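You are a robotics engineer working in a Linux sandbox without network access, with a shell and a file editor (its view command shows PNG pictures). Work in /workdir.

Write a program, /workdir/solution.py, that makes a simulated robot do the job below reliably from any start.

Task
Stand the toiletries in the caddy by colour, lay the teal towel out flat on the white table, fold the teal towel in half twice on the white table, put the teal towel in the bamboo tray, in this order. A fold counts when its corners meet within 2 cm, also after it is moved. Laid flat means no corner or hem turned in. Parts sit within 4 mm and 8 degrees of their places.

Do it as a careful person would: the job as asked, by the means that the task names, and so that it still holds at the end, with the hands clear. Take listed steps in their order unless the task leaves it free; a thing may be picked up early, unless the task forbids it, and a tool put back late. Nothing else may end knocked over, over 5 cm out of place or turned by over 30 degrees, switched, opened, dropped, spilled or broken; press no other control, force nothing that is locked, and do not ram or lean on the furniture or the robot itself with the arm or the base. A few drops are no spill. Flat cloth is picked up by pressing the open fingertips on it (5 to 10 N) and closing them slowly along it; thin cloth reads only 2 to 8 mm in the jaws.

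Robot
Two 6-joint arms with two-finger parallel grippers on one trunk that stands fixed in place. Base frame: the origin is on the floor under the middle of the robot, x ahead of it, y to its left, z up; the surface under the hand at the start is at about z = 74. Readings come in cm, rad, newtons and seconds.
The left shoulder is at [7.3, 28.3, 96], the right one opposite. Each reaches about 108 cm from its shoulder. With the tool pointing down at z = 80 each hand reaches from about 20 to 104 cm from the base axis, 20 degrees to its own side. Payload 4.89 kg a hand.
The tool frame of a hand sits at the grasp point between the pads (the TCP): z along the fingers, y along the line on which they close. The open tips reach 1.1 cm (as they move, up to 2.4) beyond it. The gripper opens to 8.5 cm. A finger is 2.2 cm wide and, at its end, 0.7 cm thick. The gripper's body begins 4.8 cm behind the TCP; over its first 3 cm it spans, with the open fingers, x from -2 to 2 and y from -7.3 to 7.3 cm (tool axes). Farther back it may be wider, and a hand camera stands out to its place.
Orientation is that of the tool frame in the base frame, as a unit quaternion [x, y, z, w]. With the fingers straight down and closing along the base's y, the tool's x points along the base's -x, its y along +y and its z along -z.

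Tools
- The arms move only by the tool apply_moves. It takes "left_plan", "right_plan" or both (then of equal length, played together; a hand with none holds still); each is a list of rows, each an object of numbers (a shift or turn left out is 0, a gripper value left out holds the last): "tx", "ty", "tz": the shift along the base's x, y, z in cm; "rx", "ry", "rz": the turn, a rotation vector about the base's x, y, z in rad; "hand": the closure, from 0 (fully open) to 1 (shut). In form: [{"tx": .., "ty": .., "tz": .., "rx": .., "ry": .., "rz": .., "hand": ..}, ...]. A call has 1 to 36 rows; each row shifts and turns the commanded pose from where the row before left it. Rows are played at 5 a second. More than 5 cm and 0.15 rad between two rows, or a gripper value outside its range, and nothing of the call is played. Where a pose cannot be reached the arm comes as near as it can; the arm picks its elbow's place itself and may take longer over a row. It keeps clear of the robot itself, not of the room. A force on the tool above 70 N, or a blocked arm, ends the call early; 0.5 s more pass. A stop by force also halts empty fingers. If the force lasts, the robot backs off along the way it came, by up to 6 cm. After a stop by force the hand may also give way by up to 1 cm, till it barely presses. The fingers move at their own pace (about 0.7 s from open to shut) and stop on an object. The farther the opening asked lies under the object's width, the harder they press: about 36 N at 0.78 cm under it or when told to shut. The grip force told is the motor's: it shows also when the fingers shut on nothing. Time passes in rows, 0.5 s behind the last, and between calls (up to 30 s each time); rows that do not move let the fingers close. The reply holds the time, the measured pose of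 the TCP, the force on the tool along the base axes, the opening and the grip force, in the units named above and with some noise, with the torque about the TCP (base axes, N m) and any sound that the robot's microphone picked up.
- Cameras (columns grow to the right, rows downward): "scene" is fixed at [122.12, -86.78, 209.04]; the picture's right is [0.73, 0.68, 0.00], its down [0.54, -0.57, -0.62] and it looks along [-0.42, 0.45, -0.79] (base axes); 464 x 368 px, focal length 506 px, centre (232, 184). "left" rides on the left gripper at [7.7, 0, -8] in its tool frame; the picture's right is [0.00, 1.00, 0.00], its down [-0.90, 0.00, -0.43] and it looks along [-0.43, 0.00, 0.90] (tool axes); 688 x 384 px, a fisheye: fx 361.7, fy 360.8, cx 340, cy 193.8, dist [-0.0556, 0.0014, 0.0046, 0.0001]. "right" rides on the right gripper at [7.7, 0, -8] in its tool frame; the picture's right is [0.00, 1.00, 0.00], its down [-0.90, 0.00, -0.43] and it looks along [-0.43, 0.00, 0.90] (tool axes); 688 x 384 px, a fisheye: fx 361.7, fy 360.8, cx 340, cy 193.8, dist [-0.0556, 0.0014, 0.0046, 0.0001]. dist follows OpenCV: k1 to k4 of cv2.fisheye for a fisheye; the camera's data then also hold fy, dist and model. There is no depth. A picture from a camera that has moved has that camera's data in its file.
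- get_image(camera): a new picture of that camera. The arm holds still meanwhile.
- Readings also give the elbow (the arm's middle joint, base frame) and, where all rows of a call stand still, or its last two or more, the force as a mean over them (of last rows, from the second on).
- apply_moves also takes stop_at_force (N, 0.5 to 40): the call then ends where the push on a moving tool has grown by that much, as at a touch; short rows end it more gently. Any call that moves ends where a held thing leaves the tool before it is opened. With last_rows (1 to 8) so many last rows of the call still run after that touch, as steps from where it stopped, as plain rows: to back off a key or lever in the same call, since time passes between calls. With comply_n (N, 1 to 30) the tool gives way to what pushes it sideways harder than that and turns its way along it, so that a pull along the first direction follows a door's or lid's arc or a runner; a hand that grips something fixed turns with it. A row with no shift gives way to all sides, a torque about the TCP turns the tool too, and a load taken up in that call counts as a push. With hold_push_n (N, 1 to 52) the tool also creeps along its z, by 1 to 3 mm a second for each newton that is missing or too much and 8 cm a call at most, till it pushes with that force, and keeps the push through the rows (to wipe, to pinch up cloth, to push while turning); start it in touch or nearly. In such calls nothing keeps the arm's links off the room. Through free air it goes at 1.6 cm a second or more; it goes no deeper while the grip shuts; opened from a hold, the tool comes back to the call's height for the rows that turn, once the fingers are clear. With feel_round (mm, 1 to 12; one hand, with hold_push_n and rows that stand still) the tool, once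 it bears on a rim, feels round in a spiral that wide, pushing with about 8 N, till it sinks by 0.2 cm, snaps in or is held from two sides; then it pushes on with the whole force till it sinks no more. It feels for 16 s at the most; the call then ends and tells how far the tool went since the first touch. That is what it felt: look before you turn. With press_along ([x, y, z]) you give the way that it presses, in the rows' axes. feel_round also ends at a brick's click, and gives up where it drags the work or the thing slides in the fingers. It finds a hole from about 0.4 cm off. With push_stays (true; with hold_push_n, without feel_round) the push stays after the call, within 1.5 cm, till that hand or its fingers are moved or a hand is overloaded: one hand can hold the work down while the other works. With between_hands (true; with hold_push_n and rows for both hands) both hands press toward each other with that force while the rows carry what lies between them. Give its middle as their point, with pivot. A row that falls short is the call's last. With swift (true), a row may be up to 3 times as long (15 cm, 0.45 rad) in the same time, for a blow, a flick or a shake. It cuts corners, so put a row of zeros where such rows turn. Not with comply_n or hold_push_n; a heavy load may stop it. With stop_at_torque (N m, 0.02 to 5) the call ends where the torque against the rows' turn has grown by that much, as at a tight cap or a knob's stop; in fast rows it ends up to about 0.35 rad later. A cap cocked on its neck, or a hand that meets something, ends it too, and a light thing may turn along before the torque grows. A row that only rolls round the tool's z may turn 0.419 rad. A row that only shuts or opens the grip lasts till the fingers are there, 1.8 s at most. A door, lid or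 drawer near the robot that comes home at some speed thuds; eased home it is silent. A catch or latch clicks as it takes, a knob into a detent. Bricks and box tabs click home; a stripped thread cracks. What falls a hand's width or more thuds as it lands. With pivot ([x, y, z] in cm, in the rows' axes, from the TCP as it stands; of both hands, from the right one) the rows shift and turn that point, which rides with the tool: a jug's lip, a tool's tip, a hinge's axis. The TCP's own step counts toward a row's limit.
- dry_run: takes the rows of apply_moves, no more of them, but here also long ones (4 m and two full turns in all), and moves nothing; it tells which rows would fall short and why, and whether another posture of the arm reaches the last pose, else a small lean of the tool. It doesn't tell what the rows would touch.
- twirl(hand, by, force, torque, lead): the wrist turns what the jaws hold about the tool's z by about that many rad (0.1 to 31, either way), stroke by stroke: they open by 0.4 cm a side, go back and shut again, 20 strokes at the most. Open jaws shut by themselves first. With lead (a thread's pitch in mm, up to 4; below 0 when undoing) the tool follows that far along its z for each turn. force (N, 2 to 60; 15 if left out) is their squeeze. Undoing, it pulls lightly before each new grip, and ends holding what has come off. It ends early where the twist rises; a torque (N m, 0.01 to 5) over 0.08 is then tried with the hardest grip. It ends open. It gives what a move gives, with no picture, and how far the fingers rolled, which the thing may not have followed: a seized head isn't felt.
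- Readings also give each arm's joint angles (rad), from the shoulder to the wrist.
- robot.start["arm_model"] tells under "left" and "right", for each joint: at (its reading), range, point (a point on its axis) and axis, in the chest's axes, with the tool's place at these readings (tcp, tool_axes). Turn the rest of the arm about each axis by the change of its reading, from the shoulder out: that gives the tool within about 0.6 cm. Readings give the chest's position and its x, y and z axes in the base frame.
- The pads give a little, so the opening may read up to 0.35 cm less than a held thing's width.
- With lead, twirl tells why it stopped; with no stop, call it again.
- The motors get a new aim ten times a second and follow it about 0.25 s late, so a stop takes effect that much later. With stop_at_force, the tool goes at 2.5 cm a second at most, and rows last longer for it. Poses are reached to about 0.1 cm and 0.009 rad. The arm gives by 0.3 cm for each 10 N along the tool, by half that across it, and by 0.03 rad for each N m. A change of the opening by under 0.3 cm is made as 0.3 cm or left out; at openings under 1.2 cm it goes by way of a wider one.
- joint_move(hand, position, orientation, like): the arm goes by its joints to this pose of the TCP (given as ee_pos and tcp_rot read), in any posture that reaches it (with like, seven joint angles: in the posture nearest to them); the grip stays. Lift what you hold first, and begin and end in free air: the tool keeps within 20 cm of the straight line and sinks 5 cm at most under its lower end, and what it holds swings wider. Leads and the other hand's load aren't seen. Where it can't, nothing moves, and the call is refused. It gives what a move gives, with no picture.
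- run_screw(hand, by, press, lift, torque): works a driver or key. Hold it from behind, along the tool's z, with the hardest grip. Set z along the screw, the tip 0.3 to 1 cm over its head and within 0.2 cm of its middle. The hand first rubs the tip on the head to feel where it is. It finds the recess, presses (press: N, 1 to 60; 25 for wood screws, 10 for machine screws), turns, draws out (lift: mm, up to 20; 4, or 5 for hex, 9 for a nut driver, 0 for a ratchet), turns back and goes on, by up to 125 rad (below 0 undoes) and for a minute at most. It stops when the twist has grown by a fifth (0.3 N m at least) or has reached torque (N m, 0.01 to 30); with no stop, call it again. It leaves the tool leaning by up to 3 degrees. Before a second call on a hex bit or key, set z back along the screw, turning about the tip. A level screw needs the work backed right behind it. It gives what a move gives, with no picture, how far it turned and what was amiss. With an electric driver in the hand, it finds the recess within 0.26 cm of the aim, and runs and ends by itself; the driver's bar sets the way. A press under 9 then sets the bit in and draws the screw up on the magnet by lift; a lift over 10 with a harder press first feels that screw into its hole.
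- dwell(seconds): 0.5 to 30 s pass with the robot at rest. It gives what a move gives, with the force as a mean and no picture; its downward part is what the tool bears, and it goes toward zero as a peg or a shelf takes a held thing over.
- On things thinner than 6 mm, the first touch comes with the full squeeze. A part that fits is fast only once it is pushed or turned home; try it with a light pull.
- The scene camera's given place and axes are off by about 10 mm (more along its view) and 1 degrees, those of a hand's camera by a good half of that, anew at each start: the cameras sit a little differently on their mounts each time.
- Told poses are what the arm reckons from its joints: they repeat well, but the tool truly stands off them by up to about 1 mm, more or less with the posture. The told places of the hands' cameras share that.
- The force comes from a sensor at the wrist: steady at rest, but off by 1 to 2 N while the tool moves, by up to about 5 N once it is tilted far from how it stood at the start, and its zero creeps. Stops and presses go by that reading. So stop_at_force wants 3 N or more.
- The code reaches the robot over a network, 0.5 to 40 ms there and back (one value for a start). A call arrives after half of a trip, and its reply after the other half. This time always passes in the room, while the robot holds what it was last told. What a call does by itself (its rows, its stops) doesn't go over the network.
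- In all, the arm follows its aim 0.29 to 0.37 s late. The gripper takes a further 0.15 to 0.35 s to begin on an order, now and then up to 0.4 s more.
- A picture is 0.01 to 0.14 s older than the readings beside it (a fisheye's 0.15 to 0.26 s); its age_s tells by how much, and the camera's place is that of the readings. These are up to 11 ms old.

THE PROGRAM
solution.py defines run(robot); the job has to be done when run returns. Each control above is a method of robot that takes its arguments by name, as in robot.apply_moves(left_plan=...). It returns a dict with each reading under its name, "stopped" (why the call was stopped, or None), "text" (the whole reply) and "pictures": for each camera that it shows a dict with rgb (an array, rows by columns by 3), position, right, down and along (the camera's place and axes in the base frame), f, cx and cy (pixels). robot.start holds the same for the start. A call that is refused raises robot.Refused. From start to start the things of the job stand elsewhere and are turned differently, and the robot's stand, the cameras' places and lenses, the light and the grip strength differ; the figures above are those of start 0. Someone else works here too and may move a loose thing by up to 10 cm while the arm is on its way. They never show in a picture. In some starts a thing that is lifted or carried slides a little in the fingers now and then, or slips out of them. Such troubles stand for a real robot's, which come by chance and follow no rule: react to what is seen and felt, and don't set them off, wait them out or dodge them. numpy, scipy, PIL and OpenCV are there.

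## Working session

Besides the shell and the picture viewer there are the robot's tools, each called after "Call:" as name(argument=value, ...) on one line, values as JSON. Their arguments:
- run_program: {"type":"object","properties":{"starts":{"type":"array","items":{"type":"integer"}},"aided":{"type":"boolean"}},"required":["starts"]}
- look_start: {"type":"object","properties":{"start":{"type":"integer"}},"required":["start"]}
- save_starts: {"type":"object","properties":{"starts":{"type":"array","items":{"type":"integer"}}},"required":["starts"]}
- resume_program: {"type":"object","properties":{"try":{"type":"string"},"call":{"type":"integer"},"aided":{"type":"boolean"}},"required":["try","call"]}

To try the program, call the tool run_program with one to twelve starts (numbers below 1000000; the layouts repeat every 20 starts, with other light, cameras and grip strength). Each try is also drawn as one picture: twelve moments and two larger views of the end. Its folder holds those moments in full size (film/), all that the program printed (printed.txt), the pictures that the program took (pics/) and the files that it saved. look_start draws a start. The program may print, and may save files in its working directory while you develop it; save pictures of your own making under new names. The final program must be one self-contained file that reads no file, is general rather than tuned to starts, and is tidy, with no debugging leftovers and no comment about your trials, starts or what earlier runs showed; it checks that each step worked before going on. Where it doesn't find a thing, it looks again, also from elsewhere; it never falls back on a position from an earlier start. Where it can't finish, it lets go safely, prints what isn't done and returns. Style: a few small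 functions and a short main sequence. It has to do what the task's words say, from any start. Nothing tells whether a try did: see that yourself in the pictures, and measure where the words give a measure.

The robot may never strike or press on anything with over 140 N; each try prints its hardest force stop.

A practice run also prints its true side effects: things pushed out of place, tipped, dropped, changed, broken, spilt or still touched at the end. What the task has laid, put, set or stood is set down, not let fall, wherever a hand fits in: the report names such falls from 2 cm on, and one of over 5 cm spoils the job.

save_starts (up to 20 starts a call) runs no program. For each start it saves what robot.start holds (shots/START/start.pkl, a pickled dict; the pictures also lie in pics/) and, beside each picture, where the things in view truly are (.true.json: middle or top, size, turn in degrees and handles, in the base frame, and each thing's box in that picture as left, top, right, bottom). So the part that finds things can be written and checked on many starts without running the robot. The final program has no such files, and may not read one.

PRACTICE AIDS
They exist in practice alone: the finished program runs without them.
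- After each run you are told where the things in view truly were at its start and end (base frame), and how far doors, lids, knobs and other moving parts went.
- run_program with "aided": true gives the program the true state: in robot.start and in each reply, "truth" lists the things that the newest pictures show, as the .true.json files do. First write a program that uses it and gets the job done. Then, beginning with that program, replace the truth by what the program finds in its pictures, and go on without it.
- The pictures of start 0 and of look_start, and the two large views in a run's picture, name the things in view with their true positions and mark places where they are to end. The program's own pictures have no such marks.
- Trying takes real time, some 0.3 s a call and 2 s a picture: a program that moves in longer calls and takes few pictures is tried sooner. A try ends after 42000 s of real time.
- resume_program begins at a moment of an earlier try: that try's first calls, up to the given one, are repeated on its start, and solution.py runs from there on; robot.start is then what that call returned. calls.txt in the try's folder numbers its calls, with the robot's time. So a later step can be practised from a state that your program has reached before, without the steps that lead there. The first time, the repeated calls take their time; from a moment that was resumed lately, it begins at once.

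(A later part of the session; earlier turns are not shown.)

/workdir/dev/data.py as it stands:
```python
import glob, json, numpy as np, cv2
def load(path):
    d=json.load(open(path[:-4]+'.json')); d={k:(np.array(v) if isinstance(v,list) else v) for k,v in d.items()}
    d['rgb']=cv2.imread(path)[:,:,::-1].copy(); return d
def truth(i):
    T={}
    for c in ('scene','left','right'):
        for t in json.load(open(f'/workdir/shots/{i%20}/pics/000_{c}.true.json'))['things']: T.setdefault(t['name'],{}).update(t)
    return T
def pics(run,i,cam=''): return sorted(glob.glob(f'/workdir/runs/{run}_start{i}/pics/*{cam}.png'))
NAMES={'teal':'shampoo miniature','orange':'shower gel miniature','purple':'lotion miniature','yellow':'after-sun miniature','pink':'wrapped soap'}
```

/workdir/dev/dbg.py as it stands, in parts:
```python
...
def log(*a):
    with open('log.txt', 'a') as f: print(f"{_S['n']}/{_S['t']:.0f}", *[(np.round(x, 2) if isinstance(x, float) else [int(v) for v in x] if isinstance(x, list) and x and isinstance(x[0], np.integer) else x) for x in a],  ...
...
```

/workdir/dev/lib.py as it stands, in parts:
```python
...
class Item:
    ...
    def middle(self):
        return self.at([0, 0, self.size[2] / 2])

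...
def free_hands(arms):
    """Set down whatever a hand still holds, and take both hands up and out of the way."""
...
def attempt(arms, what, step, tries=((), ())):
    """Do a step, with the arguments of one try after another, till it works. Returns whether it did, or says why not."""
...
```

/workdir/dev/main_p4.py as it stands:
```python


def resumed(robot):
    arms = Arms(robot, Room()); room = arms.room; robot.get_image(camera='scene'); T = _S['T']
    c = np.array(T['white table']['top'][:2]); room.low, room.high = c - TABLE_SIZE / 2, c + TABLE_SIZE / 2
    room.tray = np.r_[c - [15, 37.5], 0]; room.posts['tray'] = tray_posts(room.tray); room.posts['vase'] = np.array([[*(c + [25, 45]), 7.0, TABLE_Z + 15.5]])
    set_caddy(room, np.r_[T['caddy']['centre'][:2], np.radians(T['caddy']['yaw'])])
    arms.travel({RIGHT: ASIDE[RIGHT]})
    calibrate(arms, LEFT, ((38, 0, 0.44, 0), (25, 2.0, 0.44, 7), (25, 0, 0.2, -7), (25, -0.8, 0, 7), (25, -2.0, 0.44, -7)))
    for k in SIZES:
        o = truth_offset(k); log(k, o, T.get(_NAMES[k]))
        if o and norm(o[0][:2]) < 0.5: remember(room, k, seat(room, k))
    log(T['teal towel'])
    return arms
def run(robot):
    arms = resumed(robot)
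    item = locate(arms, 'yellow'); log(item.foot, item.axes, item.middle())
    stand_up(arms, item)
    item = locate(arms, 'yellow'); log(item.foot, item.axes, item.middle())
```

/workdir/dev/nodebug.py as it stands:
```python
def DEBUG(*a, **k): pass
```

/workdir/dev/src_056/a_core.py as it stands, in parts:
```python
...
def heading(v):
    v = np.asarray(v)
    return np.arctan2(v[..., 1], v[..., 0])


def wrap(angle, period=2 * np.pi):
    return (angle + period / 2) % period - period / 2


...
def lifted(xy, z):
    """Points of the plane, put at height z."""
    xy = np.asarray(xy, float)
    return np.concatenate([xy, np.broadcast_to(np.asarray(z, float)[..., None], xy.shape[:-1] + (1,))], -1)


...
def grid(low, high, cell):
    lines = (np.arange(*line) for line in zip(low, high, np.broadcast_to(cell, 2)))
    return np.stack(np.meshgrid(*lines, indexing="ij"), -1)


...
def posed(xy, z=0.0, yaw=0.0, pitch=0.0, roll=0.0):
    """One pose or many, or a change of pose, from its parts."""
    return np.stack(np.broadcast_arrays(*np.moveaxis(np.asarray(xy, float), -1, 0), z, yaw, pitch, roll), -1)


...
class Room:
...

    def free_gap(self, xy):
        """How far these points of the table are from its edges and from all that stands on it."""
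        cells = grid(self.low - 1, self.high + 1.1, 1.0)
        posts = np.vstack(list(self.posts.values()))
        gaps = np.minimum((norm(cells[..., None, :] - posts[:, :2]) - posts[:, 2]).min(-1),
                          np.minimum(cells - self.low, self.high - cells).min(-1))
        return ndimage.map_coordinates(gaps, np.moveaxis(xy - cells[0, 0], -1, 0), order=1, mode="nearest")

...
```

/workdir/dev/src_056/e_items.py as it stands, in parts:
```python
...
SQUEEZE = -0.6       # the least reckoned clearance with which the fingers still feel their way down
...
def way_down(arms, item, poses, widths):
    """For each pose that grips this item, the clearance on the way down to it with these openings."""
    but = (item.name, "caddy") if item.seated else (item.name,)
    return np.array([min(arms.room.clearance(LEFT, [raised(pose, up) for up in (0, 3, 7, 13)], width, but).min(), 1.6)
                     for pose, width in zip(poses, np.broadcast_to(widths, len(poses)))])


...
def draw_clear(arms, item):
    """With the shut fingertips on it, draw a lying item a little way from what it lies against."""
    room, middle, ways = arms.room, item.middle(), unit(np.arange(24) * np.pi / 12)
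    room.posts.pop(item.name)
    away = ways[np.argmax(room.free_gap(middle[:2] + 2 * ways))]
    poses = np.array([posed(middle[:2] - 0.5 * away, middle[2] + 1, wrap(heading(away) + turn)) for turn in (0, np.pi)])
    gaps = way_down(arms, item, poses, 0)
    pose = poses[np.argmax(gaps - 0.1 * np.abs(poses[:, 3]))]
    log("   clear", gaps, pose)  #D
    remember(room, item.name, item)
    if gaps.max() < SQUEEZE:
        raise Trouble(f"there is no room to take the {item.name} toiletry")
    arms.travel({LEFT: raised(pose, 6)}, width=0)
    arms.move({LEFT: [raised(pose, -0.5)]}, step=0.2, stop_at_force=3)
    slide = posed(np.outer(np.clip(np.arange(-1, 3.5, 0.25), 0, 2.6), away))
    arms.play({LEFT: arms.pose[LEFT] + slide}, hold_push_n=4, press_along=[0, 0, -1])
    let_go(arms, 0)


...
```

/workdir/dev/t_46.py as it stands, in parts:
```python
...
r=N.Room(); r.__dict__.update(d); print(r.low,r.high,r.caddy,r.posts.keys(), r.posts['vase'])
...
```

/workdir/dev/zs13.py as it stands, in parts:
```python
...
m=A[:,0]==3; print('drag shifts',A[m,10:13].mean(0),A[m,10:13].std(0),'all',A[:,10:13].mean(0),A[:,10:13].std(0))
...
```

Call:
resume_program(try="062_start144", call=223, aided=true)

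```text
start 144: the program ran to its end; ended at 414 s after 57 calls; force stops 0; side effects: none; picture: runs/063_start144/film.png
truly, at the start (base frame, cm): caddy middle [40.9, 23.0, 75.8], turned -84.0 degrees; shampoo miniature middle [50.6, 24.9, 79.0], turned 84.0 degrees; shower gel miniature middle [69.5, 36.3, 78.6], turned -133.0 degrees; lotion miniature middle [51.5, 35.2, 78.4], turned -39.0 degrees; after-sun miniature middle [59.5, 21.6, 78.2], turned -32.0 degrees; wrapped soap middle [51.9, 12.2, 77.3], turned -173.0 degrees; teal towel middle [47.0, -18.5, 76.1], its own corners [[42.8, -7.1, 74.6], [38.8, -16.7, 74.7], [35.0, -29.1, 74.3], [47.4, -10.4, 80.0]], 28% lying open; white table top [65.0, -10.0, 74.0], turned -90.0 degrees; bamboo tray top [50.0, -47.5, 74.5], turned -90.0 degrees; round vase middle [90.0, 35.0, 81.6], turned -90.0 degrees
truly, at the end (base frame, cm): caddy middle [40.9, 23.0, 75.8], turned -84.0 degrees; shampoo miniature middle [39.9, 33.0, 79.8], turned 87.0 degrees; shower gel miniature middle [40.4, 28.1, 79.4], turned -130.0 degrees; lotion miniature middle [40.9, 23.1, 79.2], turned -55.0 degrees; after-sun miniature middle [47.8, 23.1, 75.4], turned 12.0 degrees; wrapped soap middle [42.0, 13.1, 78.1], turned -84.0 degrees; teal towel middle [47.0, -18.5, 76.1], its own corners [[42.8, -7.1, 74.6], [38.8, -16.7, 74.7], [35.0, -29.1, 74.3], [47.4, -10.4, 80.0]], 28% lying open; white table top [65.0, -10.0, 74.0], turned -90.0 degrees; bamboo tray top [50.0, -47.5, 74.5], turned -90.0 degrees; round vase middle [90.0, 35.0, 81.6], turned -90.0 degrees; bamboo tray middle [50.0, -47.5, 75.2], turned -90.0 degrees
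```

```bash
cd /workdir && cp dev/solution_cand2.py solution.py; cat runs/063_start144/log.txt | cut -c1-400; ls runs/063_start144/pics | grep png
```

```text
23/357 cal left [-0.03 -0.01  0.01] [0.13 0.55 0.  ] [115, 79, 113, 101, 91] [ 0.03  0.05 -0.12]
23/357 pink (array([-0.04,  0.06,  0.8 ]), 0, 0.0) {'name': 'wrapped soap', 'centre': [42.0, 13.1, 78.1], 'size': [2.2, 4.8, 6.6], 'yaw': -84.0, 'tilt': 0, 'foot_top_z': [74.8, 81.4]}
23/357 yellow (array([-5.03,  5.43, -0.6 ]), 90, '') {'name': 'after-sun miniature', 'centre': [46.3, 23.6, 75.4], 'size': [2.8, 2.8, 8.4], 'yaw': 12.0, 'tilt': 90, 'foot_top_z': [73.4, 77.4]}
23/357 purple (array([-0.1 ,  0.01,  0.8 ]), 0, '') {'name': 'lotion miniature', 'centre': [40.9, 23.1, 79.2], 'size': [3.0, 3.0, 8.8], 'yaw': -55.0, 'tilt': 0, 'foot_top_z': [74.8, 83.6]}
23/357 orange (array([-0.12,  0.04,  0.8 ]), 0, '') {'name': 'shower gel miniature', 'centre': [40.4, 28.1, 79.4], 'size': [3.2, 3.2, 9.2], 'yaw': -130.0, 'tilt': 0, 'foot_top_z': [74.8, 84.0]}
23/357 teal (array([-0.05,  0.05,  0.8 ]), 0, '') {'name': 'shampoo miniature', 'centre': [39.9, 33.0, 79.8], 'size': [3.6, 3.6, 10.0], 'yaw': 87.0, 'tilt': 0, 'foot_top_z': [74.8, 84.8]}
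23/357 {'name': 'teal towel', 'centre': [47.0, -18.5, 76.1], 'corners': [[58.6, -15.3, 75.7], [42.8, -7.1, 74.6], [35.0, -29.1, 74.3], [50.5, -27.8, 74.3]], 'top_z': 80.0, 'own_corners': [[42.8, -7.1, 74.6], [38.8, -16.7, 74.7], [35.0, -29.1, 74.3], [47.4, -10.4, 80.0]], 'lies_open': 0.28}
31/368    both 0.51 False [-0.08  0.15 -0.  ] tilt90
35/373 [47.19 19.46 75.4 ] [[ 0.   -0.98 -0.22]
 [ 0.   -0.22  0.98]
 [-1.   -0.    0.  ]] [46.28 23.56 75.4 ]
35/373 yellow lies [-0.02 -0.04 -0.  ] tilt90 gap -1.76 [46.45 22.78 74.82 -1.35 -0.4   0.  ] [65.    0.   77.4   1.    1.17  0.  ]
35/373    clear [-0.1  -2.36] [45.78 23.56 76.4   0.    0.    0.  ]
49/401    both 0.54 False [-0.03  0.03 -0.  ] tilt90
53/408    both 0.56 False [-0.07  0.14 -0.  ] tilt90
57/414 [48.67 18.94 75.4 ] [[-0.   -0.98 -0.2 ]
 [ 0.   -0.2   0.98]
 [-1.    0.    0.  ]] [47.82 23.05 75.4 ]
57/414 wall 282
258_left.png
259_scene.png
265_left.png
269_left.png
273_left.png
278_left.png
282_left.png
286_left.png
290_left.png
295_left.png
306_left.png
310_left.png
314_left.png
318_left.png
```

```bash
cd /workdir && cat dev/m062.py | cut -c1-260; cat dev/cyc.py; ls -t dev | head -12; for f in dev/t_42.py dev/t_43.py dev/t_44.py; do echo "## $f"; cat $f | cut -c1-260; done
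```

```text
import numpy as np
C={133:[[55.0, -39.7, 74.8], [54.9, -39.7, 75.9], [56.0, -40.7, 75.9], [55.0, -39.9, 76.7]],
135:[[55.4, -43.9, 75.3], [55.4, -43.8, 74.8], [55.6, -43.6, 76.6], [56.4, -43.0, 75.7]],
137:[[55.0, -42.9, 75.9], [54.7, -42.8, 76.5], [54.0, -43.6, 74.8], [54.0, -43.6, 75.4]],
143:[[50.7, -48.1, 75.8], [50.0, -48.1, 76.8], [48.9, -48.4, 74.8], [49.2, -48.6, 75.4]],
144:[[58.1, -54.4, 74.8], [58.7, -54.2, 75.3], [60.1, -53.9, 75.7], [59.1, -54.1, 76.5]],
145:[[53.9, -29.4, 74.8], [53.9, -29.6, 75.4], [54.6, -28.8, 75.9], [53.6, -28.4, 76.5]],
146:[[56.6, -40.9, 76.0], [55.6, -41.1, 76.8], [56.2, -41.5, 74.8], [56.4, -41.5, 75.4]],
147:[[49.3, -34.8, 74.8], [49.1, -34.8, 75.4], [49.9, -34.2, 76.0], [49.1, -34.0, 76.9]],
148:[[56.2, -31.1, 76.0], [55.1, -31.3, 76.6], [56.0, -30.7, 74.8], [55.8, -31.1, 75.5]],
149:[[55.0, -53.0, 75.6], [55.0, -52.8, 76.2], [53.0, -53.5, 74.8], [53.6, -53.3, 75.3]],
150:[[48.8, -29.6, 74.8], [49.4, -29.6, 75.3], [49.8, -29.1, 75.9], [48.9, -28.8, 77.0]],
151:[[60.0, -47.5, 76.6], [60.9, -47.2, 75.6], [60.4, -48.0, 75.2], [59.4, -48.1, 74.8]]}
for s,c in C.items():
    c=np.array(c); d=c[:,None]-c; print(s,np.linalg.norm(d[...,:2],axis=-1).max().round(2),np.linalg.norm(d,axis=-1).max().round(2))
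import sys; sys.path.insert(0,'/workdir/dev')
import json,glob,numpy as np,cv2
from data import truth
def closeups(s):
    T=truth(s%20); tb=[t for n,t in T.items() if 'table' in n][0]; c=np.array(tb.get('centre',tb.get('top'))[:2]); tray=c-[15,37.5]
    fs=sorted(glob.glob(f'/workdir/runs/{sys.argv[1]}_start{s}/pics/*.json'),key=lambda f:int(f.split('/')[-1].split('_')[0])); out=[]
    for f in fs:
        j=json.load(open(f)); p=np.array(j['position']); a=np.array(j['along'])
        if a[2]<-0.88 and 95<p[2]<104:
            im=cv2.imread(f[:-4]+'png'); h=cv2.cvtColor(im,cv2.COLOR_BGR2HSV); teal=((abs(h[...,0].astype(int)-90)<12)&(h[...,1]>70))
            if 0.06<teal.mean() and 0.1<teal[100:210,285:395].mean()<0.45 and p[2]>97.5: out.append((f,'T' if abs(p[1]-tray[1])<14 else 'f',im))
    return out
for s in map(int,sys.argv[2:]):
    o=closeups(s); print(s,' '.join(f.split('/')[-1].split('_')[0]+k for f,k,_ in o))
ims=[cv2.putText(cv2.resize(im[60:260,240:440].copy(),(200,200)),f.split('/')[-1].split('_')[0]+k,(2,14),0,0.5,(0,0,255),1) for f,k,im in o][:48]
while len(ims)%8: ims.append(0*ims[0])
cv2.imwrite('/workdir/dev/m.png',np.vstack([np.hstack(ims[i:i+8]) for i in range(0,len(ims),8)]))
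lib.py
main_p4.py
t_46.py
m.png
A13.npy
zs13.py
m062.py
solution_cand2.py
zs12.py
main_p3.py
t_45.py
rooms0.pkl
## dev/t_42.py
import sys, pickle, json, glob, re
sys.path.insert(0,'dev')
from solution_final1 import *
from pic import load
np.set_printoptions(precision=1, suppress=True, linewidth=200)
D,T=pickle.load(open('dev/surveys.pkl','rb'))
def table(views, W, cell=0.5, clip=0.03):
    low, (depth, length) = np.array([10.0, -90.0]), (TABLE_SIZE / cell).astype(int)
    points = lifted(grid(low, [125, 90], cell), TABLE_Z)
    steps = counts = 0
    for view in views:
        seen = cv2.erode(view.sample(view.clear, points), np.ones((7, 7))) > 0.99
        white = ndimage.gaussian_filter(view.sample(W(view), points), 1)
        steps, counts = steps + np.clip(np.gradient(white), -clip, clip) * seen, counts + seen
    ahead, aside = (ndimage.gaussian_filter(step / np.maximum(counts, 1), 1.5) for step in steps)
    ahead, aside = (ahead[:-depth] - ahead[depth:]).cumsum(1), (aside[:, :-length] - aside[:, length:]).cumsum(0)
    scores = ahead[:, length:] - ahead[:, :-length] + aside[depth:] - aside[:-depth]
    return low + cell*grid([0,0],scores.shape,1), scores
Ws={'old':(lambda v:v.rgb.min(2),0.03),'noclip':(lambda v:v.rgb.min(2),1),'ramp':(lambda v:ramp(v.rgb.min(2),0.6,0.4),0.1),
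 'sat':(lambda v:ramp(v.rgb.min(2),0.55,0.5)*ramp(-v.saturation,-0.2,0.2),0.1), 'sat2':(lambda v:v.rgb.min(2)*ramp(-v.saturation,-0.2,0.2),0.1), 'sat3':(lambda v:v.rgb.min(2)*ramp(-v.saturation,-0.2,0.2),1)}
R={k:[] for k in Ws}; V=[]
for s,ps in sorted(D.items()):
    views=[View(load(p)) for p in ps]; tl=np.array(T[s%20]['white table']['top'][:2])-TABLE_SIZE/2
    for k,(W,c) in Ws.items():
        P,sc=table(views,W,clip=c); e=P.reshape(-1,2)[sc.argmax()]-tl
        near=np.abs(P-tl).max(-1)<3.1
        R[k].append((s,*e,sc[~near].max()/sc[near].max()))
    r=Room(); r.low,r.high=tl,tl+TABLE_SIZE; find_vase(r,views)
    V.append((s,*(r.posts['vase'][0,:2]-tl-[59,104] if 'vase' in r.posts else (99,99))))
for k,v in R.items():
    v=np.array(v); print(k,'mean',v[:,1:3].mean(0),'max',np.abs(v[:,1:3]).max(0),'ratio',np.percentile(v[:,3],[50,90,100]).round(2).tolist(), v[np.abs(v[:,1:3]).max(1)>2].tolist())
V=np.array(V); print('vase',V[norm(V[:,1:])>3].tolist(), np.median(V[:,1:],0))
## dev/t_43.py
exec(open('dev/t_42.py').read().split("R={k")[0])
R=[];V=[];TR=[]
for s,ps in sorted(D.items()):
    views=[View(load(p)) for p in ps]; tl=np.array(T[s%20]['white table']['top'][:2])-TABLE_SIZE/2
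    P,sc=table(views,Ws['sat3'][0],clip=1); low=P.reshape(-1,2)[sc.argmax()]
    near=np.abs(P-tl).max(-1)<5.1; R.append(sc[~near].max()/sc[near].max())
    r=Room(); r.low,r.high=low,low+TABLE_SIZE
    points = grid(r.low, r.high, 0.5); ev=evidence(views,"blue",lifted(points,TABLE_Z+6)); row=[s]
    for f in (np.maximum(ev,0),):
        b=ndimage.gaussian_filter(f,6,mode='constant'); row+=[b.max(),*(points.reshape(-1,2)[b.argmax()]-tl-[59,104])]
        b=ndimage.gaussian_filter(f,6); row+=[b.max(),*(points.reshape(-1,2)[b.argmax()]-tl-[59,104])]
    V.append(row)
V=np.array(V); np.set_printoptions(precision=2)
print(np.percentile(R,[50,90,100]))
for k in (1,4):
    print(np.percentile(V[:,k],[0,5,50]), np.percentile(norm(V[:,k+1:k+3]),[50,90,100])); print(V[norm(V[:,k+1:k+3])>2.5])
## dev/t_44.py
import sys, pickle, types
sys.path.insert(0,'dev')
from solution_cand2 import *
from pic import load
np.set_printoptions(precision=1, suppress=True, linewidth=200)
D,T=pickle.load(open('dev/surveys.pkl','rb')); out=[]; rooms={}
for s,ps in sorted(D.items())[int(sys.argv[1])::2]:
    views=[View(load(p)) for p in ps]; t=T[s%20]; tl=np.array(t['white table']['top'][:2])-TABLE_SIZE/2
    r=Room(); find_table(r,views); find_vase(r,views); r.tray,r.caddy=find_tray(r,views),find_caddy(r,views[::2])
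    if r.caddy is None or r.tray is None: print(s,'none',r.tray,r.caddy); continue
    out.append([s,*(r.low-tl),*(r.posts['vase'][0,:2]-tl-[59,104]),*(r.tray[:2]-tl-[19,21.5]),np.degrees(r.tray[2]),*(r.caddy[:2]-t['caddy']['centre'][:2]),np.degrees(wrap(r.caddy[2]-np.radians(t['caddy']['yaw'])))])
    rooms[s]=r.__dict__
out=np.array(out); print(np.abs(out).max(0)); print(out[np.abs(out[:,[1,2,3,4,5,6,8,9]]).max(1)>3])
pickle.dump(rooms,open(f'dev/rooms{sys.argv[1]}.pkl','wb'))
```

```bash
cd /workdir && cat src/f_towel.py src/g_cloth.py; ls dev/an*.py; for f in dev/an8.py dev/an9.py; do echo "## $f"; cat $f | cut -c1-260; done
```

```text
# ---------------------------------------------------------------- seeing the towel

TOWEL = np.array([27.5, 41.0])
THICKNESS = 0.55
CELL = 0.2
WATCHING = {LEFT: posed([52, 17], 114, 0, 0.35), RIGHT: posed([66, -17], 112, 0, 0.2)}


def table_view(arms, camera, view=None):
    """A picture in which all that the other arm and the tall things cover counts as not seen."""
    view = view or arms.look(camera)
    posts = np.vstack(list(arms.room.posts.values()))
    posts = posts[posts[:, 3] > TABLE_Z + 3]
    balls = [np.c_[posts[:, :2], TABLE_Z + share * (posts[:, 3] - TABLE_Z - posts[:, 2] / 2), posts[:, 2] * 1.2]
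             for share in (0.4, 0.6, 0.8, 1)]
    balls += [part[0] + [0, 0, 0, 1.5] for hand in BOTH
              for part in arm_shape(hand, arms.pose[hand], OPEN)[hand == camera:2]]
    for *middle, radius in np.vstack(balls):
        if (middle - view.position) @ view.axes[2] > 0:
            size = 1.1 * view.picture["f"] * radius / norm(middle - view.position)
            cv2.circle(view.clear, view.project(middle).astype(int).tolist(), int(size) + 1, 0, -1)
    return view


class Cloth:
    """The towel as it shows from above: the cells that it covers, its outline (anticlockwise) and its corners."""

    def __init__(self, room, views, z):
        self.origin, self.z = room.low - 5, z
        points = lifted(grid(self.origin, room.high + 5, CELL), z)
        votes = weights = best = 0
        for view in views:
            rays = view.position - points
            sight = view.sample(view.clear, points) * rays[..., 2] / norm(rays)
            weight = sight ** 6 / norm(rays) ** 2
            votes, weights = votes + weight * view.sample(view.colour("teal"), points), weights + weight
            best = np.maximum(best, sight)
        covered = ndimage.gaussian_filter(votes / (weights + 1e-12), 1) > 0.5
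        covered = cv2.morphologyEx(covered.astype(np.uint8), cv2.MORPH_OPEN, np.ones((3, 3)))
        lines = cv2.findContours(covered, cv2.RETR_EXTERNAL, cv2.CHAIN_APPROX_NONE)[0]
        line = max(lines, key=cv2.contourArea, default=np.zeros((1, 1, 2), np.int32))
        self.area = cv2.contourArea(line) * CELL ** 2
        self.mask = cv2.drawContours(0 * covered, [line], 0, 1, -1)
        self.sight = ndimage.minimum_filter(best, 9)[line[:, 0, 1], line[:, 0, 0]]
        self.outline = ndimage.gaussian_filter1d(self.origin + CELL * line[:, 0, ::-1], 1, axis=0, mode="wrap")
        self.middle = self.origin + CELL * np.argwhere(self.mask).mean(0)
        back, ahead = (np.roll(self.outline, steps, 0) - self.outline for steps in (14, -14))
        self.angles = (heading(back) - heading(ahead)) % (2 * np.pi)
        self.inward = unit(heading(ahead) + self.angles / 2)
        self.corners = np.nonzero((self.angles == ndimage.minimum_filter1d(self.angles, 25, mode="wrap"))
                                  & (self.angles < 2.4))[0]

    def between(self, first, last):
        """The outline from one of its points on to another."""
        return np.roll(self.outline, -first, 0)[:(last - first) % len(self.outline) + 1]

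    def bulge(self, first, last):
        """How far the outline strays from the straight line between two of its points."""
        part = self.between(first, last) - self.outline[first]
        return np.abs(turned(part, -heading(part[-1]))[:, 1]).max()

    def rectangle(self):
        """The four corners, if the outline has just four straight sides that meet squarely; else None."""
        four = np.sort(sorted(self.corners, key=lambda k: self.angles[k])[:4])
        if len(four) < 4 or max(self.bulge(a, b) for a, b in zip(four, np.roll(four, -1))) > 1.3:
            return None
        corners = self.outline[four] - 0.25 * self.inward[four]
        directions = heading(np.roll(corners, -1, 0) - corners)
        square = np.abs(wrap(directions - np.roll(directions, 1) - np.pi / 2)).max() < 0.16
        return corners if square and np.abs(self.angles[four] - np.pi / 2).max() < 0.45 else None

    def box(self):
        """Four corners, anticlockwise, each as far out along both sides as the outline reaches near it."""
        middle, _, degrees = cv2.minAreaRect(np.float32(self.outline))
        own = turned(self.outline - middle, -np.radians(degrees))
        corners = [sign * (sign * own[own @ sign > (own @ sign).max() - 2]).max(0)
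                   for sign in np.array([[1, 1], [-1, 1], [-1, -1], [1, -1]])]
        return middle + turned(corners, np.radians(degrees))

    def drift(self, view, xy):
        """How far the cloth round xy lies from where it was seen, and the area that does not match even so."""
        first = np.round((xy - self.origin) / CELL).astype(int)
        points = self.origin + CELL * (first + grid([-60, -60], [61, 61], 1))
        seen = evidence([view], "teal", lifted(points, self.z)).astype(np.float32)
        known = np.pad(self.mask, 68)[first[0]:first[0] + 137, first[1]:first[1] + 137]
        fits = cv2.matchTemplate(2 * known.astype(np.float32) - 1, seen, cv2.TM_CCORR)
        shifts = -CELL * grid([-8, -8], [9, 9], 1)
        misses = (np.abs(seen).sum() - fits) / 2 * CELL ** 2 + 0.8 * norm(shifts)
        return shifts.reshape(-1, 2)[misses.argmin()], misses.min()


def see_towel(arms):
    """Look the table over from above, till the whole outline of the towel has been seen steeply."""
    room = arms.room
    arms.travel(WATCHING)
    arms.grip(BOTH, [OPEN])
    views = [table_view(arms, hand) for hand in BOTH]
    spots = list(room.low + TABLE_SIZE * [[0.25, 0.25], [0.25, 0.7], [0.7, 0.25], [0.7, 0.7]])
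    for _ in range(7):
        cloth = Cloth(room, views, TABLE_Z + 1)
        log("   cloth", len(views), round(cloth.area), round(cloth.sight.min(), 2))  #D
        if cloth.area > 100 and cloth.sight.min() > 0.75:
            break
        spot = cloth.outline[cloth.sight.argmin()] if cloth.area > 100 or not spots else spots.pop(0)
        hand = LEFT if spot[1] > 0 else RIGHT
        views.append(table_view(arms, hand, arms.inspect(hand, lifted(spot, TABLE_Z), 42 + len(views), 0, 0.3)))
    if cloth.area < 100:
        raise Trouble("the towel is not to be seen")
    layers = min(TOWEL.prod() / cloth.area, 4)
    return Cloth(room, views, room.ground(cloth.middle) + 0.1 + layers * THICKNESS / 2)


def sides(corners):
    return norm(np.roll(corners, -1, 0) - corners)


def facing(corners, toward):
    """A box's corners, anticlockwise, beginning with the two that lie this way."""
    corners = corners[np.argsort(heading(corners - corners.mean(0)))]
    return np.roll(corners, -np.argmax(np.sin(heading(np.roll(corners, -1, 0) - corners) - toward)), 0)


# ---------------------------------------------------------------- holding cloth

PINCH = 4.6          # the opening with which the fingertips are set on the cloth
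LOW = TABLE_Z + 0.9  # fingertips that hold cloth just off the table
HOVER = TABLE_Z + 9
ARMS_APART = 0.5
SCOOP_ROLL = 0.35


def way_gaps(arms, hand, ways, width):
    """The least clearance along each of many ways."""
    return arms.room.clearance(hand, ways.reshape(-1, 6), width).reshape(ways.shape[:2]).min(1)


def variants(xy, heights, yaw, rolls=0.0):
    """Ways that take the fingertips through these places, with the hand turned by half turns and leaning."""
    return np.array([posed(xy, heights, flipped, pitch, rolls * np.cos(flipped - yaw))
                     for flipped in wrap(yaw, np.pi) + np.array([0, np.pi, -np.pi]) for pitch in (0, 0.15, -0.15, 0.3, -0.3)])


def assign(arms, grips, width, choices=BOTH):
    """All clear ways to give each grip, an array of ways to choose from, a hand and one of them; best first."""
    found = []
    for hands in itertools.permutations(choices, len(grips)):
        short = []
        for hand, ways in zip(hands, grips):
            gaps = np.minimum(way_gaps(arms, hand, ways, width), 2.0)
            costs = 4 * np.abs(ways[:, 0, 4]) + 0.15 * np.abs(ways[:, :, 3]).max(1)
            costs += 0.004 * norm(ways[:, :, :2] - [20, 42 * SIDE[hand]]).max(1)
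            short.append([(gaps[k], costs[k], ways[k]) for k in np.argsort(costs) if gaps[k] > 0.3])
        for choice in itertools.product(*short):
            gaps, costs, ways = zip(*choice)
            ways = dict(zip(hands, ways))
            gap = min(*gaps, arms_gap(*(ways.get(hand, ASIDE[hand]) for hand in BOTH), width).min() - ARMS_APART)
            found += [(sum(costs) - gap, ways)] if gap > 0.3 else []
    return [ways for _, ways in sorted(found, key=lambda entry: entry[0])]


def touch(arms, cloth, poses, opening):
    """Set the open fingertips on the cloth, if it still lies as it was seen. Returns whether it did."""
    arms.travel({hand: at_height(poses[hand], HOVER) if hand in poses else ASIDE[hand] for hand in BOTH},
                floor=HOVER + 3, width=opening)
    drifts = [cloth.drift(table_view(arms, hand), pose[:2]) for hand, pose in poses.items()]
    log("   drift", [(d[0].round(1).tolist(), round(d[1])) for d in drifts])  #D
    if max(miss for _, miss in drifts) > (25 if cloth.area > 450 else 50):
        return False
    for (hand, pose), (shift, _) in zip(poses.items(), drifts):
        arms.move({hand: [at_height(pose + posed(shift), HOVER - 2)]})
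        for _ in range(2):
            arms.move({hand: [at_height(pose + posed(shift), TABLE_Z + 0.4 - set_back(opening))]}, step=0.3, stop_at_force=5)
            if arms.pose[hand][2] < cloth.z + 1.2:
                break
            log("   HIGH STOP", arms.pose[hand][2], arms.force(hand))  #D
    return True


def pinch(arms, cloth, poses):
    """Press the open fingertips on the cloth and close them slowly along it. Returns whether all then hold it."""
    hands = list(poses)
    if not touch(arms, cloth, poses, PINCH):
        return False
    arms.grip(hands, [PINCH] * 3 + list(np.linspace(PINCH, 0, 10)) + [0], hold_push_n=7, press_along=[0, 0, -1])
    log("   pinch", [(hand, round(arms.pose[hand][2], 1), arms.width(hand)) for hand in hands])  #D
    if not arms.reply["stopped"]:
        arms.move({hand: [raised(arms.pose[hand], 1.5)] for hand in hands}, step=0.8)
        if holds_cloth(arms, hands):
            return True
    release(arms, hands, smooth=True)
    return False


def pinned(pin, widths, rolls):
    """For these openings and rolls, the poses that keep the upper fingertip where the rolled pose pin is."""
    poses = posed(pin[:2], *pin[2:5], np.sign(pin[5]) * rolls)
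    axes, widths = tool_axes(poses), np.asarray(widths)[..., None]
    poses[..., :3] += set_back(widths) * axes[..., 2] - np.sign(pin[5]) * widths / 2 * axes[..., 1]
    return poses


def scoop(arms, cloth, pins, depth, gap):
    """Take all layers at an edge: one fingertip pins them so deep inside it, the other closes along the table.

    Returns whether the cloth still lay as it was seen.
    """
    opening, paths = depth + 1.0, {}
    firsts = {hand: pinned(pin, opening, 0.03) for hand, pin in pins.items()}
    if not touch(arms, cloth, firsts, opening):
        return False
    widths = np.r_[opening, np.linspace(opening, gap, int(3 * (opening - gap)) + 1), gap]
    for hand, pin in pins.items():
        pin, spans = pin + (arms.pose[hand] - firsts[hand]) * [1, 1, 1, 0, 0, 0], np.maximum(widths, 1.0)
        thickness = pin[2] - arms.room.ground(pin[:2]) - 1.1 * abs(pin[4]) - 0.22
        log("   stack", thickness, arms.force(hand))  #D
        paths[hand] = pinned(raised(pin, -0.1), spans, np.clip(thickness / (spans + 0.7), 0.03, SCOOP_ROLL))
    arms.move({hand: path[:1] for hand, path in paths.items()})
    arms.play(paths, widths[1:])
    log("   scooped", [arms.reply[hand + "_grip_force"] for hand in pins])  #D
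    if loose := [hand for hand in pins if arms.reply[hand + "_grip_force"] < 3]:
        arms.grip(loose, [gap - 0.32] * 2)
    return True


def holds_cloth(arms, hands):
    return all(0.12 < arms.width(hand) < 3 for hand in hands)


def release(arms, hands, opening=PINCH, slide=0 * UP, smooth=False):
    """Open, sliding this way, and rise. To smooth a pinched fold out, the fingertips bear on it as they part."""
    widths = list(np.linspace(1.2, opening + 0.6, int(opening) + 2))
    if smooth:
        arms.grip(hands, [0] * 4 + widths, slide, hold_push_n=3, press_along=[0, 0, -1])
    arms.grip(hands, widths[-1:] if smooth else widths, slide)
    arms.move({hand: way_out(arms.pose[hand]) for hand in hands}, step=2.0)


def way_out(pose):
    """Back along the fingers, then up, the roll undone."""
    back = np.r_[-tool_axes(pose)[:, 2], 0, 0, 0]
    return [pose + back, pose + 2 * back, pose + 3.5 * back, (pose + 3.5 * back) * [1, 1, 1, 1, 1, 0] + posed([0, 0], 5.5)]


def stretch(arms, ways):
    """Draw the hands apart till the cloth between them is taut, as far as the arms then have room on these ways."""
    apart = posed(unit(heading(arms.pose[LEFT] - arms.pose[RIGHT])))
    left, right = sampled([ways[hand] for hand in BOTH], 4.0)
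    most = next((by for by in (2.5, 1.5, 0.8) if arms_gap(left + by * apart, right - by * apart, 1).min() > 2.6), 0.3)
    span = norm((arms.pose[LEFT] - arms.pose[RIGHT])[:2])  #D
    arms.move({hand: [arms.pose[hand] + most * SIDE[hand] * apart] for hand in BOTH}, step=0.12, stop_at_force=4)
    log("   stretch", span, norm((arms.pose[LEFT] - arms.pose[RIGHT])[:2]), (arms.force(RIGHT) - arms.force(LEFT)) @ apart[:3] / 2, most)  #D


# ---------------------------------------------------------------- laying the towel out

GOING = np.array([0, 1 / 3, 2 / 3, 1, 1, 1, 1, 1])   # at each pose of a way: the share of the way to its start,
DRAWN = np.array([0, 0, 0, 0, 0.1, 0.4, 0.75, 1])    # and that of drawing the cloth out from there


def free_stretches(room, hang, breadth):
    """Rows of start, direction, length and merit for drawing out cloth that hangs so long and so broad.

    Best is a long stretch, square to the table, that leaves the cloth where the hands have the most room.
    """
    roomy = (room.low + room.high) / 2 * [0.5, 1] + [25, -1]
    starts = grid(room.low + 3, room.high, 2.5).reshape(-1, 2)
    starts = starts[(room.free_gap(starts) > 4) & (starts[:, 0] < 85) & (np.abs(starts[:, 1]) < 40)]
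    angles, found = np.arange(-np.pi, np.pi, np.pi / 12), []
    for extra in (10, 5, 1):
        swept = grid([-1, -0.5], [hang + extra + 4.1, 0.51], np.array([(hang + extra + 5) / 10, 1 / 8]))
        swept = np.array([turned(swept.reshape(-1, 2) * [1, breadth], angle) for angle in angles])
        gaps = room.free_gap(starts[:, None, None] + swept).min(2)
        away = norm(starts[:, None] + (extra + hang / 2) * unit(angles) - roomy)
        merit = np.minimum(gaps, 4) + 0.1 * extra - 0.12 * away + 0.6 * np.cos(4 * angles) * (breadth in TOWEL)
        i, j = np.nonzero(gaps > 1)
        found.append(np.c_[starts[i], angles[j], np.full(len(i), hang + extra), merit[i, j]])
    return np.vstack(found)


def drawing_ways(poses, options, heights):
    """Ways, by option and hand, that lift the cloth, bring it over the start, turning as one, and draw it out."""
    here, starts, turns = poses[:, :2].mean(0), options[:, None, :2], GOING * options[:, 5:]
    pulls = options[:, 3:4] * unit(options[:, 2])
    middles = here + GOING[:, None] * (starts - here) + DRAWN[:, None] * pulls[:, None]
    return np.stack([posed(middles + norm(pose[:2] - here) * unit(heading(pose[:2] - here) + turns),
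                           heights, pose[3] + turns, pose[4]) for pose in poses], 1)


def plan_drawing(arms, poses, options, ahead, period, heights):
    """The ways for the best of these stretches that the hands can follow from their poses, or None.

    Without turning, the hands would have to draw toward ahead, give or take period.
    """
    room, hands = arms.room, list(poses)
    turns = wrap(options[:, 2] - ahead, period)
    options = np.c_[options, turns][np.argsort(0.5 * np.abs(turns) - options[:, 4])][:4000]
    best = -np.inf, None
    for first in range(0, len(options), 100):
        ways = drawing_ways(np.array(list(poses.values())), options[first:first + 100], heights)
        under = np.linspace(ways[:, 0, 1:3, :2], ways[:, -1, 1:3, :2], 5, axis=1).reshape(len(ways), 10, 2)
        clear = room.post_gap(lifted(lifted(under, TABLE_Z + 7), 3)) > 1
        for k, hand in enumerate(hands):
            leans = np.array([ways[:, k] + posed([0, 0], pitch=lean * (GOING - DRAWN)) for lean in (0, 0.6, -0.6)])
            gaps = np.minimum(way_gaps(arms, hand, np.concatenate(leans), 1).reshape(3, -1), [[2], [1.9], [1.9]])
            ways[:, k] = leans[gaps.argmax(0), np.arange(len(ways))]
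            clear &= gaps.max(0) > 1
        for way in ways[clear][:8]:
            gap = arms.clearance(dict(zip(hands, np.hstack([way, raised(way[:, -1:], 9)]))), 1, ASIDE)
            best = max(best, (gap - first / 500, dict(zip(hands, way))), key=lambda plan: plan[0]) if gap > 0.3 else best
            if best[0] > 0.9 - first / 250:
                return best[1]
    return best[1]


def holds_to_try(cloth, let_go_at, tries):
    """Where to take the towel up next, best first: the corners, the length that will hang, and its breadth.

    Best is a straight edge as long as one of the towel's own, by both of its ends. Failing that, the two
    ends of a diagonal, or else a single tip: from either, the towel falls open further.
    """
    found = []
    doubt = {k: 3 * max(cloth.angles[k] - 1.75, 0) + 1.5 * max(1.3 - cloth.angles[k], 0)
             + 1.5 * (norm(let_go_at - cloth.outline[k]) < 7).sum() ** 2 for k in cloth.corners}
    for a, b in itertools.permutations(cloth.corners, 2):
        length, bulge = norm(cloth.outline[a] - cloth.outline[b]), cloth.bulge(a, b)
        for edge, other in (TOWEL, TOWEL[::-1]):
            if -3.5 < length - edge < 1.5 and bulge < 3 and cloth.area > 380:
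                found.append((10 - doubt[a] - doubt[b] - bulge - 0.6 * abs(length - edge), (a, b), other - 3, edge))
        if a < b and length > norm(TOWEL) - 5 and tries % 4 != 3:
            found.append((4.5 - 0.5 * (doubt[a] + doubt[b]) - 0.3 * abs(length - norm(TOWEL)), (a, b), 24, length))
    for k in cloth.corners:
        far = norm(let_go_at - cloth.outline[k]).min() if len(let_go_at) else norm(cloth.outline[k] - cloth.middle)
        found.append((0.03 * far - 1 - 0.5 * abs(cloth.angles[k] - 1.5), (k,), norm(TOWEL) - 3, 18))
    log("   holds", [(round(float(f[0]), 1), [cloth.outline[k].round(0).tolist() for k in f[1]]) for f in sorted(found, reverse=True)[:4]])  #D
    return [hold[1:] for hold in sorted(found, reverse=True)]


def plan_spread(arms, cloth, corners, hang, breadth):
    """Ways for hands that pinch the cloth at these corners and draw it out, or None."""
    points = [cloth.outline[k] + (1.9 + max(1.5 - cloth.angles[k], 0)) * cloth.inward[k] for k in corners]
    yaw = heading(points[1] - points[0] if len(points) == 2 else cloth.inward[corners[0]])
    ahead, period = yaw - np.pi / 2 * (len(points) - 1), 2 * np.pi if breadth in TOWEL else np.pi
    heights = LOW + np.interp(GOING + DRAWN, [0, 1, 2], [12, hang + 1.5, 0])
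    options = free_stretches(arms.room, hang, breadth)
    for ways in assign(arms, [variants(xy, (LOW, HOVER, heights[0]), yaw) for xy in points], PINCH)[:4]:
        ways = plan_drawing(arms, {hand: way[0] for hand, way in ways.items()}, options, ahead, period, heights)
        log("   plan", np.round(points, 1).tolist(), ways and {h: w[[0, 3, -1]].round(1).tolist() for h, w in ways.items()}, ways and round(arms.clearance(ways, 1, ASIDE), 1))  #D
        if ways:
            return ways
    return None


def draw_out(arms, ways):
    """Lift the held cloth till it hangs still, taut between the hands, draw it out along the ways and let go."""
    arms.move({hand: way[:4] for hand, way in ways.items()}, step=2.5)
    if len(ways) == 2 and holds_cloth(arms, ways):
        stretch(arms, {hand: way[3:] for hand, way in ways.items()})
    arms.robot.dwell(seconds=1.5)
    arms.move({hand: way[4:] + posed((arms.pose[hand] - way[3])[:2]) for hand, way in ways.items()}, step=1.8)
    toward = heading(sum(way[-1] - way[3] for way in ways.values()))
    release(arms, list(ways), PINCH, lifted(0.6 * unit(toward), 0), smooth=True)


def spread(arms, cloth, let_go_at, areas):
    """Take the towel up and draw it out once. Returns where the hands have let go of it since it last moved.

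    The more of the areas that it covered before are like its present one, the more holds are passed over.
    """
    holds, skip = holds_to_try(cloth, let_go_at, len(areas)), sum(abs(area - cloth.area) < 25 for area in areas) // 2
    for hold in holds[skip:] + holds[:skip]:
        if ways := plan_spread(arms, cloth, *hold):
            if pinch(arms, cloth, {hand: way[0] for hand, way in ways.items()}):
                draw_out(arms, ways)
                let_go_at = []
            return np.array([*let_go_at, *(arms.pose[hand][:2] for hand in ways)])
    raise Trouble("there is no way to take the towel up")
dev/an5.py
dev/an6.py
dev/an7.py
dev/an8.py
dev/an9.py
## dev/an8.py
import sys; sys.path.insert(0,'/workdir/dev')
from an5 import *
D=load(sys.argv[1]); what=sys.argv[2]
def g(a): return ' '.join(f'{x:.1f}' for x in np.ravel(a))
def b1(r): R=r['R']; return g((R[1]-R[0])[:2])+'|'+g((R[3]-R[2])[:2])
def b2(r): R=r['R']; return g(R[1:,0])+'|'+g(R[1:,1])
L=[]
for (i,s),d in D.items():
    P=d['par']; k=lambda *a: [P[x] for x in a]
    if what=='1' and '1down' in d: L.append((k('shift1','pre'),i,'ex',d['1before']['extra'],'w',g(d['1up']['w']),b1(d['1down']),'END',b1(d['1done'])))
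    if what=='2' and '2down' in d:
        b=d['2before']['R']; pre=g([b[1,0]-b[0,0],b[1,1]-b[0,1],b[2,1]-b[3,1]])
        L.append((k('d2','gap2','shift2','inset2','open2'),i,d['2before']['roll'],'g',g(d['2pinched']['g']),'pre',pre,'END',b2(d['2done']),'z',g(d['2done']['R'][2:,2]),'W',g(worst(d['2done']['R'])),*(['PAT',b2(d['2pat'])] if '2pat' in d else [])))
    if what=='3' and '3done' in d: L.append((k('d3','aside','gap3','roll3'),i,*(['w',g(d['3pinched']['w']),g(d['3down']['w'])] if '3down' in d else []),b2(d['3before']),'END',b2(d['3done']),'z',g(d['3done']['R'][:,2]),'W',g([worst(d['3before']['R']),worst(d['3
for l in sorted(L): print(*l)
if what=='1': print([d['0done']['tries'] for d in D.values() if '0done' in d])
## dev/an9.py
import sys; sys.path.insert(0,'/workdir/dev')
from an5 import *
D=load(sys.argv[1]); what=sys.argv[2]
def g(a): return ' '.join(f'{x:.1f}' for x in np.ravel(a)).replace('0.','.')
def b1(r): R=r['R']; return g((R[1]-R[0])[:2])+'|'+g((R[3]-R[2])[:2])
def b2(r): R=r['R']; return g(R[1:,0])+'|'+g(R[1:,1])
L=[]
for (i,s),d in D.items():
    P=d['par']; k=lambda *a: [P[x] for x in a if x in P]
    if what=='1' and '1done' in d: L.append((k('a1','b1','firm'),i,s,'t',d['0done']['tries'],d['0done']['open'],'g',g(d['1pinched']['g']),'r',g([w[2][5] for w in d['1pinched']['ways']][:1]),b1(d['1down']),'END',b1(d['1done'])))
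    if what=='2' and '2done' in d:
        b=d['2before']['R']; pre=g([b[1,0]-b[0,0],b[3,0]-b[2,0],b[1,1]-b[0,1],b[2,1]-b[3,1]])
        L.append((k('b2','firm'),i,g(d['2pinched']['ways'][0][2][4:]),'g',g(d['2pinched']['g']),'pre',pre,'END',b2(d['2done']),'W',g(worst(d['2done']['R']))))
    if what=='3' and '3done' in d: L.append((k('d3','gap3'),i,'g',g(d['3down']['g']),*(['t',g(d['3runin']['turn'])] if '3runin' in d else []),'d',b2({'R':d['3done']['R']-d['3before']['R']}),'END',b2(d['3done']),'W',g([worst(d['3before']['R']),worst(d['3done'][
for l in sorted(L): print(*l)
```

```bash
cd /workdir && python - <<'E'
import re
p='src/a_core.py'; s=open(p).read()
s=s.replace('''    def free_gap(self, xy):
        """How far these points of the table are from its edges and from all that stands on it."""
        cells = grid(self.low - 1, self.high + 1.1, 1.0)
        posts = np.vstack(list(self.posts.values()))
''','''    def free_gap(self, xy, but=()):
        """How far these points of the table are from its edges and from what stands on it."""
        cells = grid(self.low - 1, self.high + 1.1, 1.0)
        posts = np.vstack([posts for name, posts in self.posts.items() if name not in but])
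''')
open(p,'w').write(s)
p='src/e_items.py'; s=open(p).read()
a=s.index('    room.posts.pop(item.name)\n    away ='); b=s.index('    if gaps.max() < SQUEEZE:')
s=s[:a]+'''    away = ways[np.argmax(room.free_gap(middle[:2] + 2 * ways, (item.name, "towel")))]
    backs, turns = np.array(list(itertools.product((0.5, 0.2, -0.1), np.arange(12) * np.pi / 6))).T
    poses = posed(middle[:2] - np.outer(backs, away), middle[2] + 1, wrap(heading(away) + turns))
    gaps = way_down(arms, item, poses, 0)
    pose = poses[np.argmax(np.minimum(gaps, -0.2) + 0.3 * (backs - np.abs(np.sin(turns))) - 0.01 * np.abs(poses[:, 3]))]
    log("   clear", gaps, pose)  #D
'''+s[b:]
open(p,'w').write(s)
E
cat >> dev/t_46.py <<'E'
print('with towel marks where the teal bottle stood')
c=N.grid([49,23],[54,28],2).reshape(-1,2); r.posts['towel']=N.lifted(N.lifted(c,1),72)
away=ways[np.argmax(r.free_gap(m[:2]+2*ways))]
poses=np.array([N.posed(m[:2]-0.5*away,m[2]+1,N.wrap(N.heading(away)+t)) for t in (0,np.pi)])
print(away,N.way_down(a,it,poses,0))
E
python dev/t_46.py | tail -2
python - <<'E'
s=open('/workdir/dev/main_p4.py').read()
s=s[:s.index('def run')]+'''def run(robot):
    arms = resumed(robot)
    c = grid([49, 23], [54, 28], 2).reshape(-1, 2); arms.room.posts['towel'] = lifted(lifted(np.r_[c, grid([35, -30], [59, -7], 2).reshape(-1, 2)], 1), 72)
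    attempt(arms, "toiletries", stand_toiletries); free_hands(arms)
'''
open('/workdir/dev/main_p4.py','w').write(s)
E
sh dev/build.sh dev/caddies.py dev/head.py dev/track.py dev/nodebug.py dev/main_p4.py dev/dbg.py; cat dev/zs13.py | cut -c1-300
```

```text
with towel marks where the teal bottle stood
[6.123234e-17 1.000000e+00] [-0.97631968 -0.97631968]
import json,glob,numpy as np
np.set_printoptions(precision=2,suppress=True,linewidth=200)
def sp(R,n=2): R=np.array(R)[...,:n]; return np.linalg.norm(R[:,None]-R,axis=-1).max()
rows=[]
for d in sorted(glob.glob('runs/056_*')):
    c=None
    for l in open(d+'/rec.jsonl'):
        r=json.loads(l)
        if r['tag']=='1before': c={}
        if c is None: continue
        c[r['tag']]=r
        if r['tag']=='3check':
            R2,R3=np.array(c['2done']['R']),np.array(c['3done']['R'])
            if sp(R2)>5: continue
            u2=np.array([np.cos(c['2check']['u']),np.sin(c['2check']['u'])]); p2=np.array(c['2check']['pts'])@u2
            out=[r['par']['d3'],r['par']['aside'],sp(R2),c['2check']['seen'],R2[:,0].max(),p2[8:].max()-p2[:4].min(),sp(R3),r['seen'],R3[:,0].max(),R3[3,0],*(R3-R2)[1:,0]]
            for k,pts in (('2done',np.array(c['2check']['pts'])[8:]),('3done',np.array(r['pts']))):
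                b=np.array(c[k]['box']); i=np.linalg.norm(b-pts[0],axis=1).argmin(); j=max((i-1,i-3),key=lambda j:np.linalg.norm(b[j]-b[i])); u=(b[i]-b[j]); L=np.linalg.norm(u); u/=L
                out+=[L,L-((pts@u).max()-pts[0]@u)]
            rows.append(out)
A=np.array(rows); np.save('dev/A13.npy',A)
print('2check: seen-true', (A[:,3]-A[:,2]).mean(),(A[:,3]-A[:,2]).std(),' overshoot seen-true',(A[:,5]-A[:,4]).mean(),(A[:,5]-A[:,4]).std())
m=A[:,0]==3; print('drag shifts',A[m,10:13].mean(0),A[m,10:13].std(0),'all',A[:,10:13].mean(0),A[:,10:13].std(0))
for name,cols in (('ov2',[5]),('L3',[15]),('L3,Lt',[15,16]),('ov2,L3',[5,15]),('ov2,L3-L2',[5,13,15]),('all',[5,13,14,15,16])):
    Z=np.c_[np.ones(len(A)),A[:,cols]]; b=np.linalg.lstsq(Z,A[:,8],rcond=None)[0]; print(name,b,(A[:,8]-Z@b).std().round(2),'of',A[:,8].std().round(2))
print(A[np.argsort(-A[:,8])][:16][:,[0,1,2,3,4,5,6,7,8,9,13,15]]); print(np.percentile(A[:,15],[10,50,75,90]))
```

Call:
resume_program(try="062_start144", call=223, aided=true)

```text
start 144: the program ran to its end; ended at 536 s after 126 calls; force stops 0; side effects: none; picture: runs/064_start144/film.png
truly, at the start (base frame, cm): caddy middle [40.9, 23.0, 75.8], turned -84.0 degrees; shampoo miniature middle [50.6, 24.9, 79.0], turned 84.0 degrees; shower gel miniature middle [69.5, 36.3, 78.6], turned -133.0 degrees; lotion miniature middle [51.5, 35.2, 78.4], turned -39.0 degrees; after-sun miniature middle [59.5, 21.6, 78.2], turned -32.0 degrees; wrapped soap middle [51.9, 12.2, 77.3], turned -173.0 degrees; teal towel middle [47.0, -18.5, 76.1], its own corners [[42.8, -7.1, 74.6], [38.8, -16.7, 74.7], [35.0, -29.1, 74.3], [47.4, -10.4, 80.0]], 28% lying open; white table top [65.0, -10.0, 74.0], turned -90.0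 degrees; bamboo tray top [50.0, -47.5, 74.5], turned -90.0 degrees; round vase middle [90.0, 35.0, 81.6], turned -90.0 degrees
truly, at the end (base frame, cm): caddy middle [40.9, 23.0, 75.8], turned -84.0 degrees; shampoo miniature middle [39.9, 33.0, 79.8], turned 87.0 degrees; shower gel miniature middle [40.4, 28.1, 79.4], turned -130.0 degrees; lotion miniature middle [40.9, 23.1, 79.2], turned -55.0 degrees; after-sun miniature middle [41.5, 18.0, 79.0], turned 61.0 degrees; wrapped soap middle [42.0, 13.1, 78.1], turned -84.0 degrees; teal towel middle [47.0, -18.5, 76.1], its own corners [[42.8, -7.1, 74.6], [38.8, -16.7, 74.7], [35.0, -29.1, 74.3], [47.4, -10.4, 80.0]], 28% lying open; white table top [65.0, -10.0, 74.0], turned -90.0 degrees; bamboo tray top [50.0, -47.5, 74.5], turned -90.0 degrees; bamboo tray middle [50.0, -47.5, 75.2], turned -90.0 degrees
```

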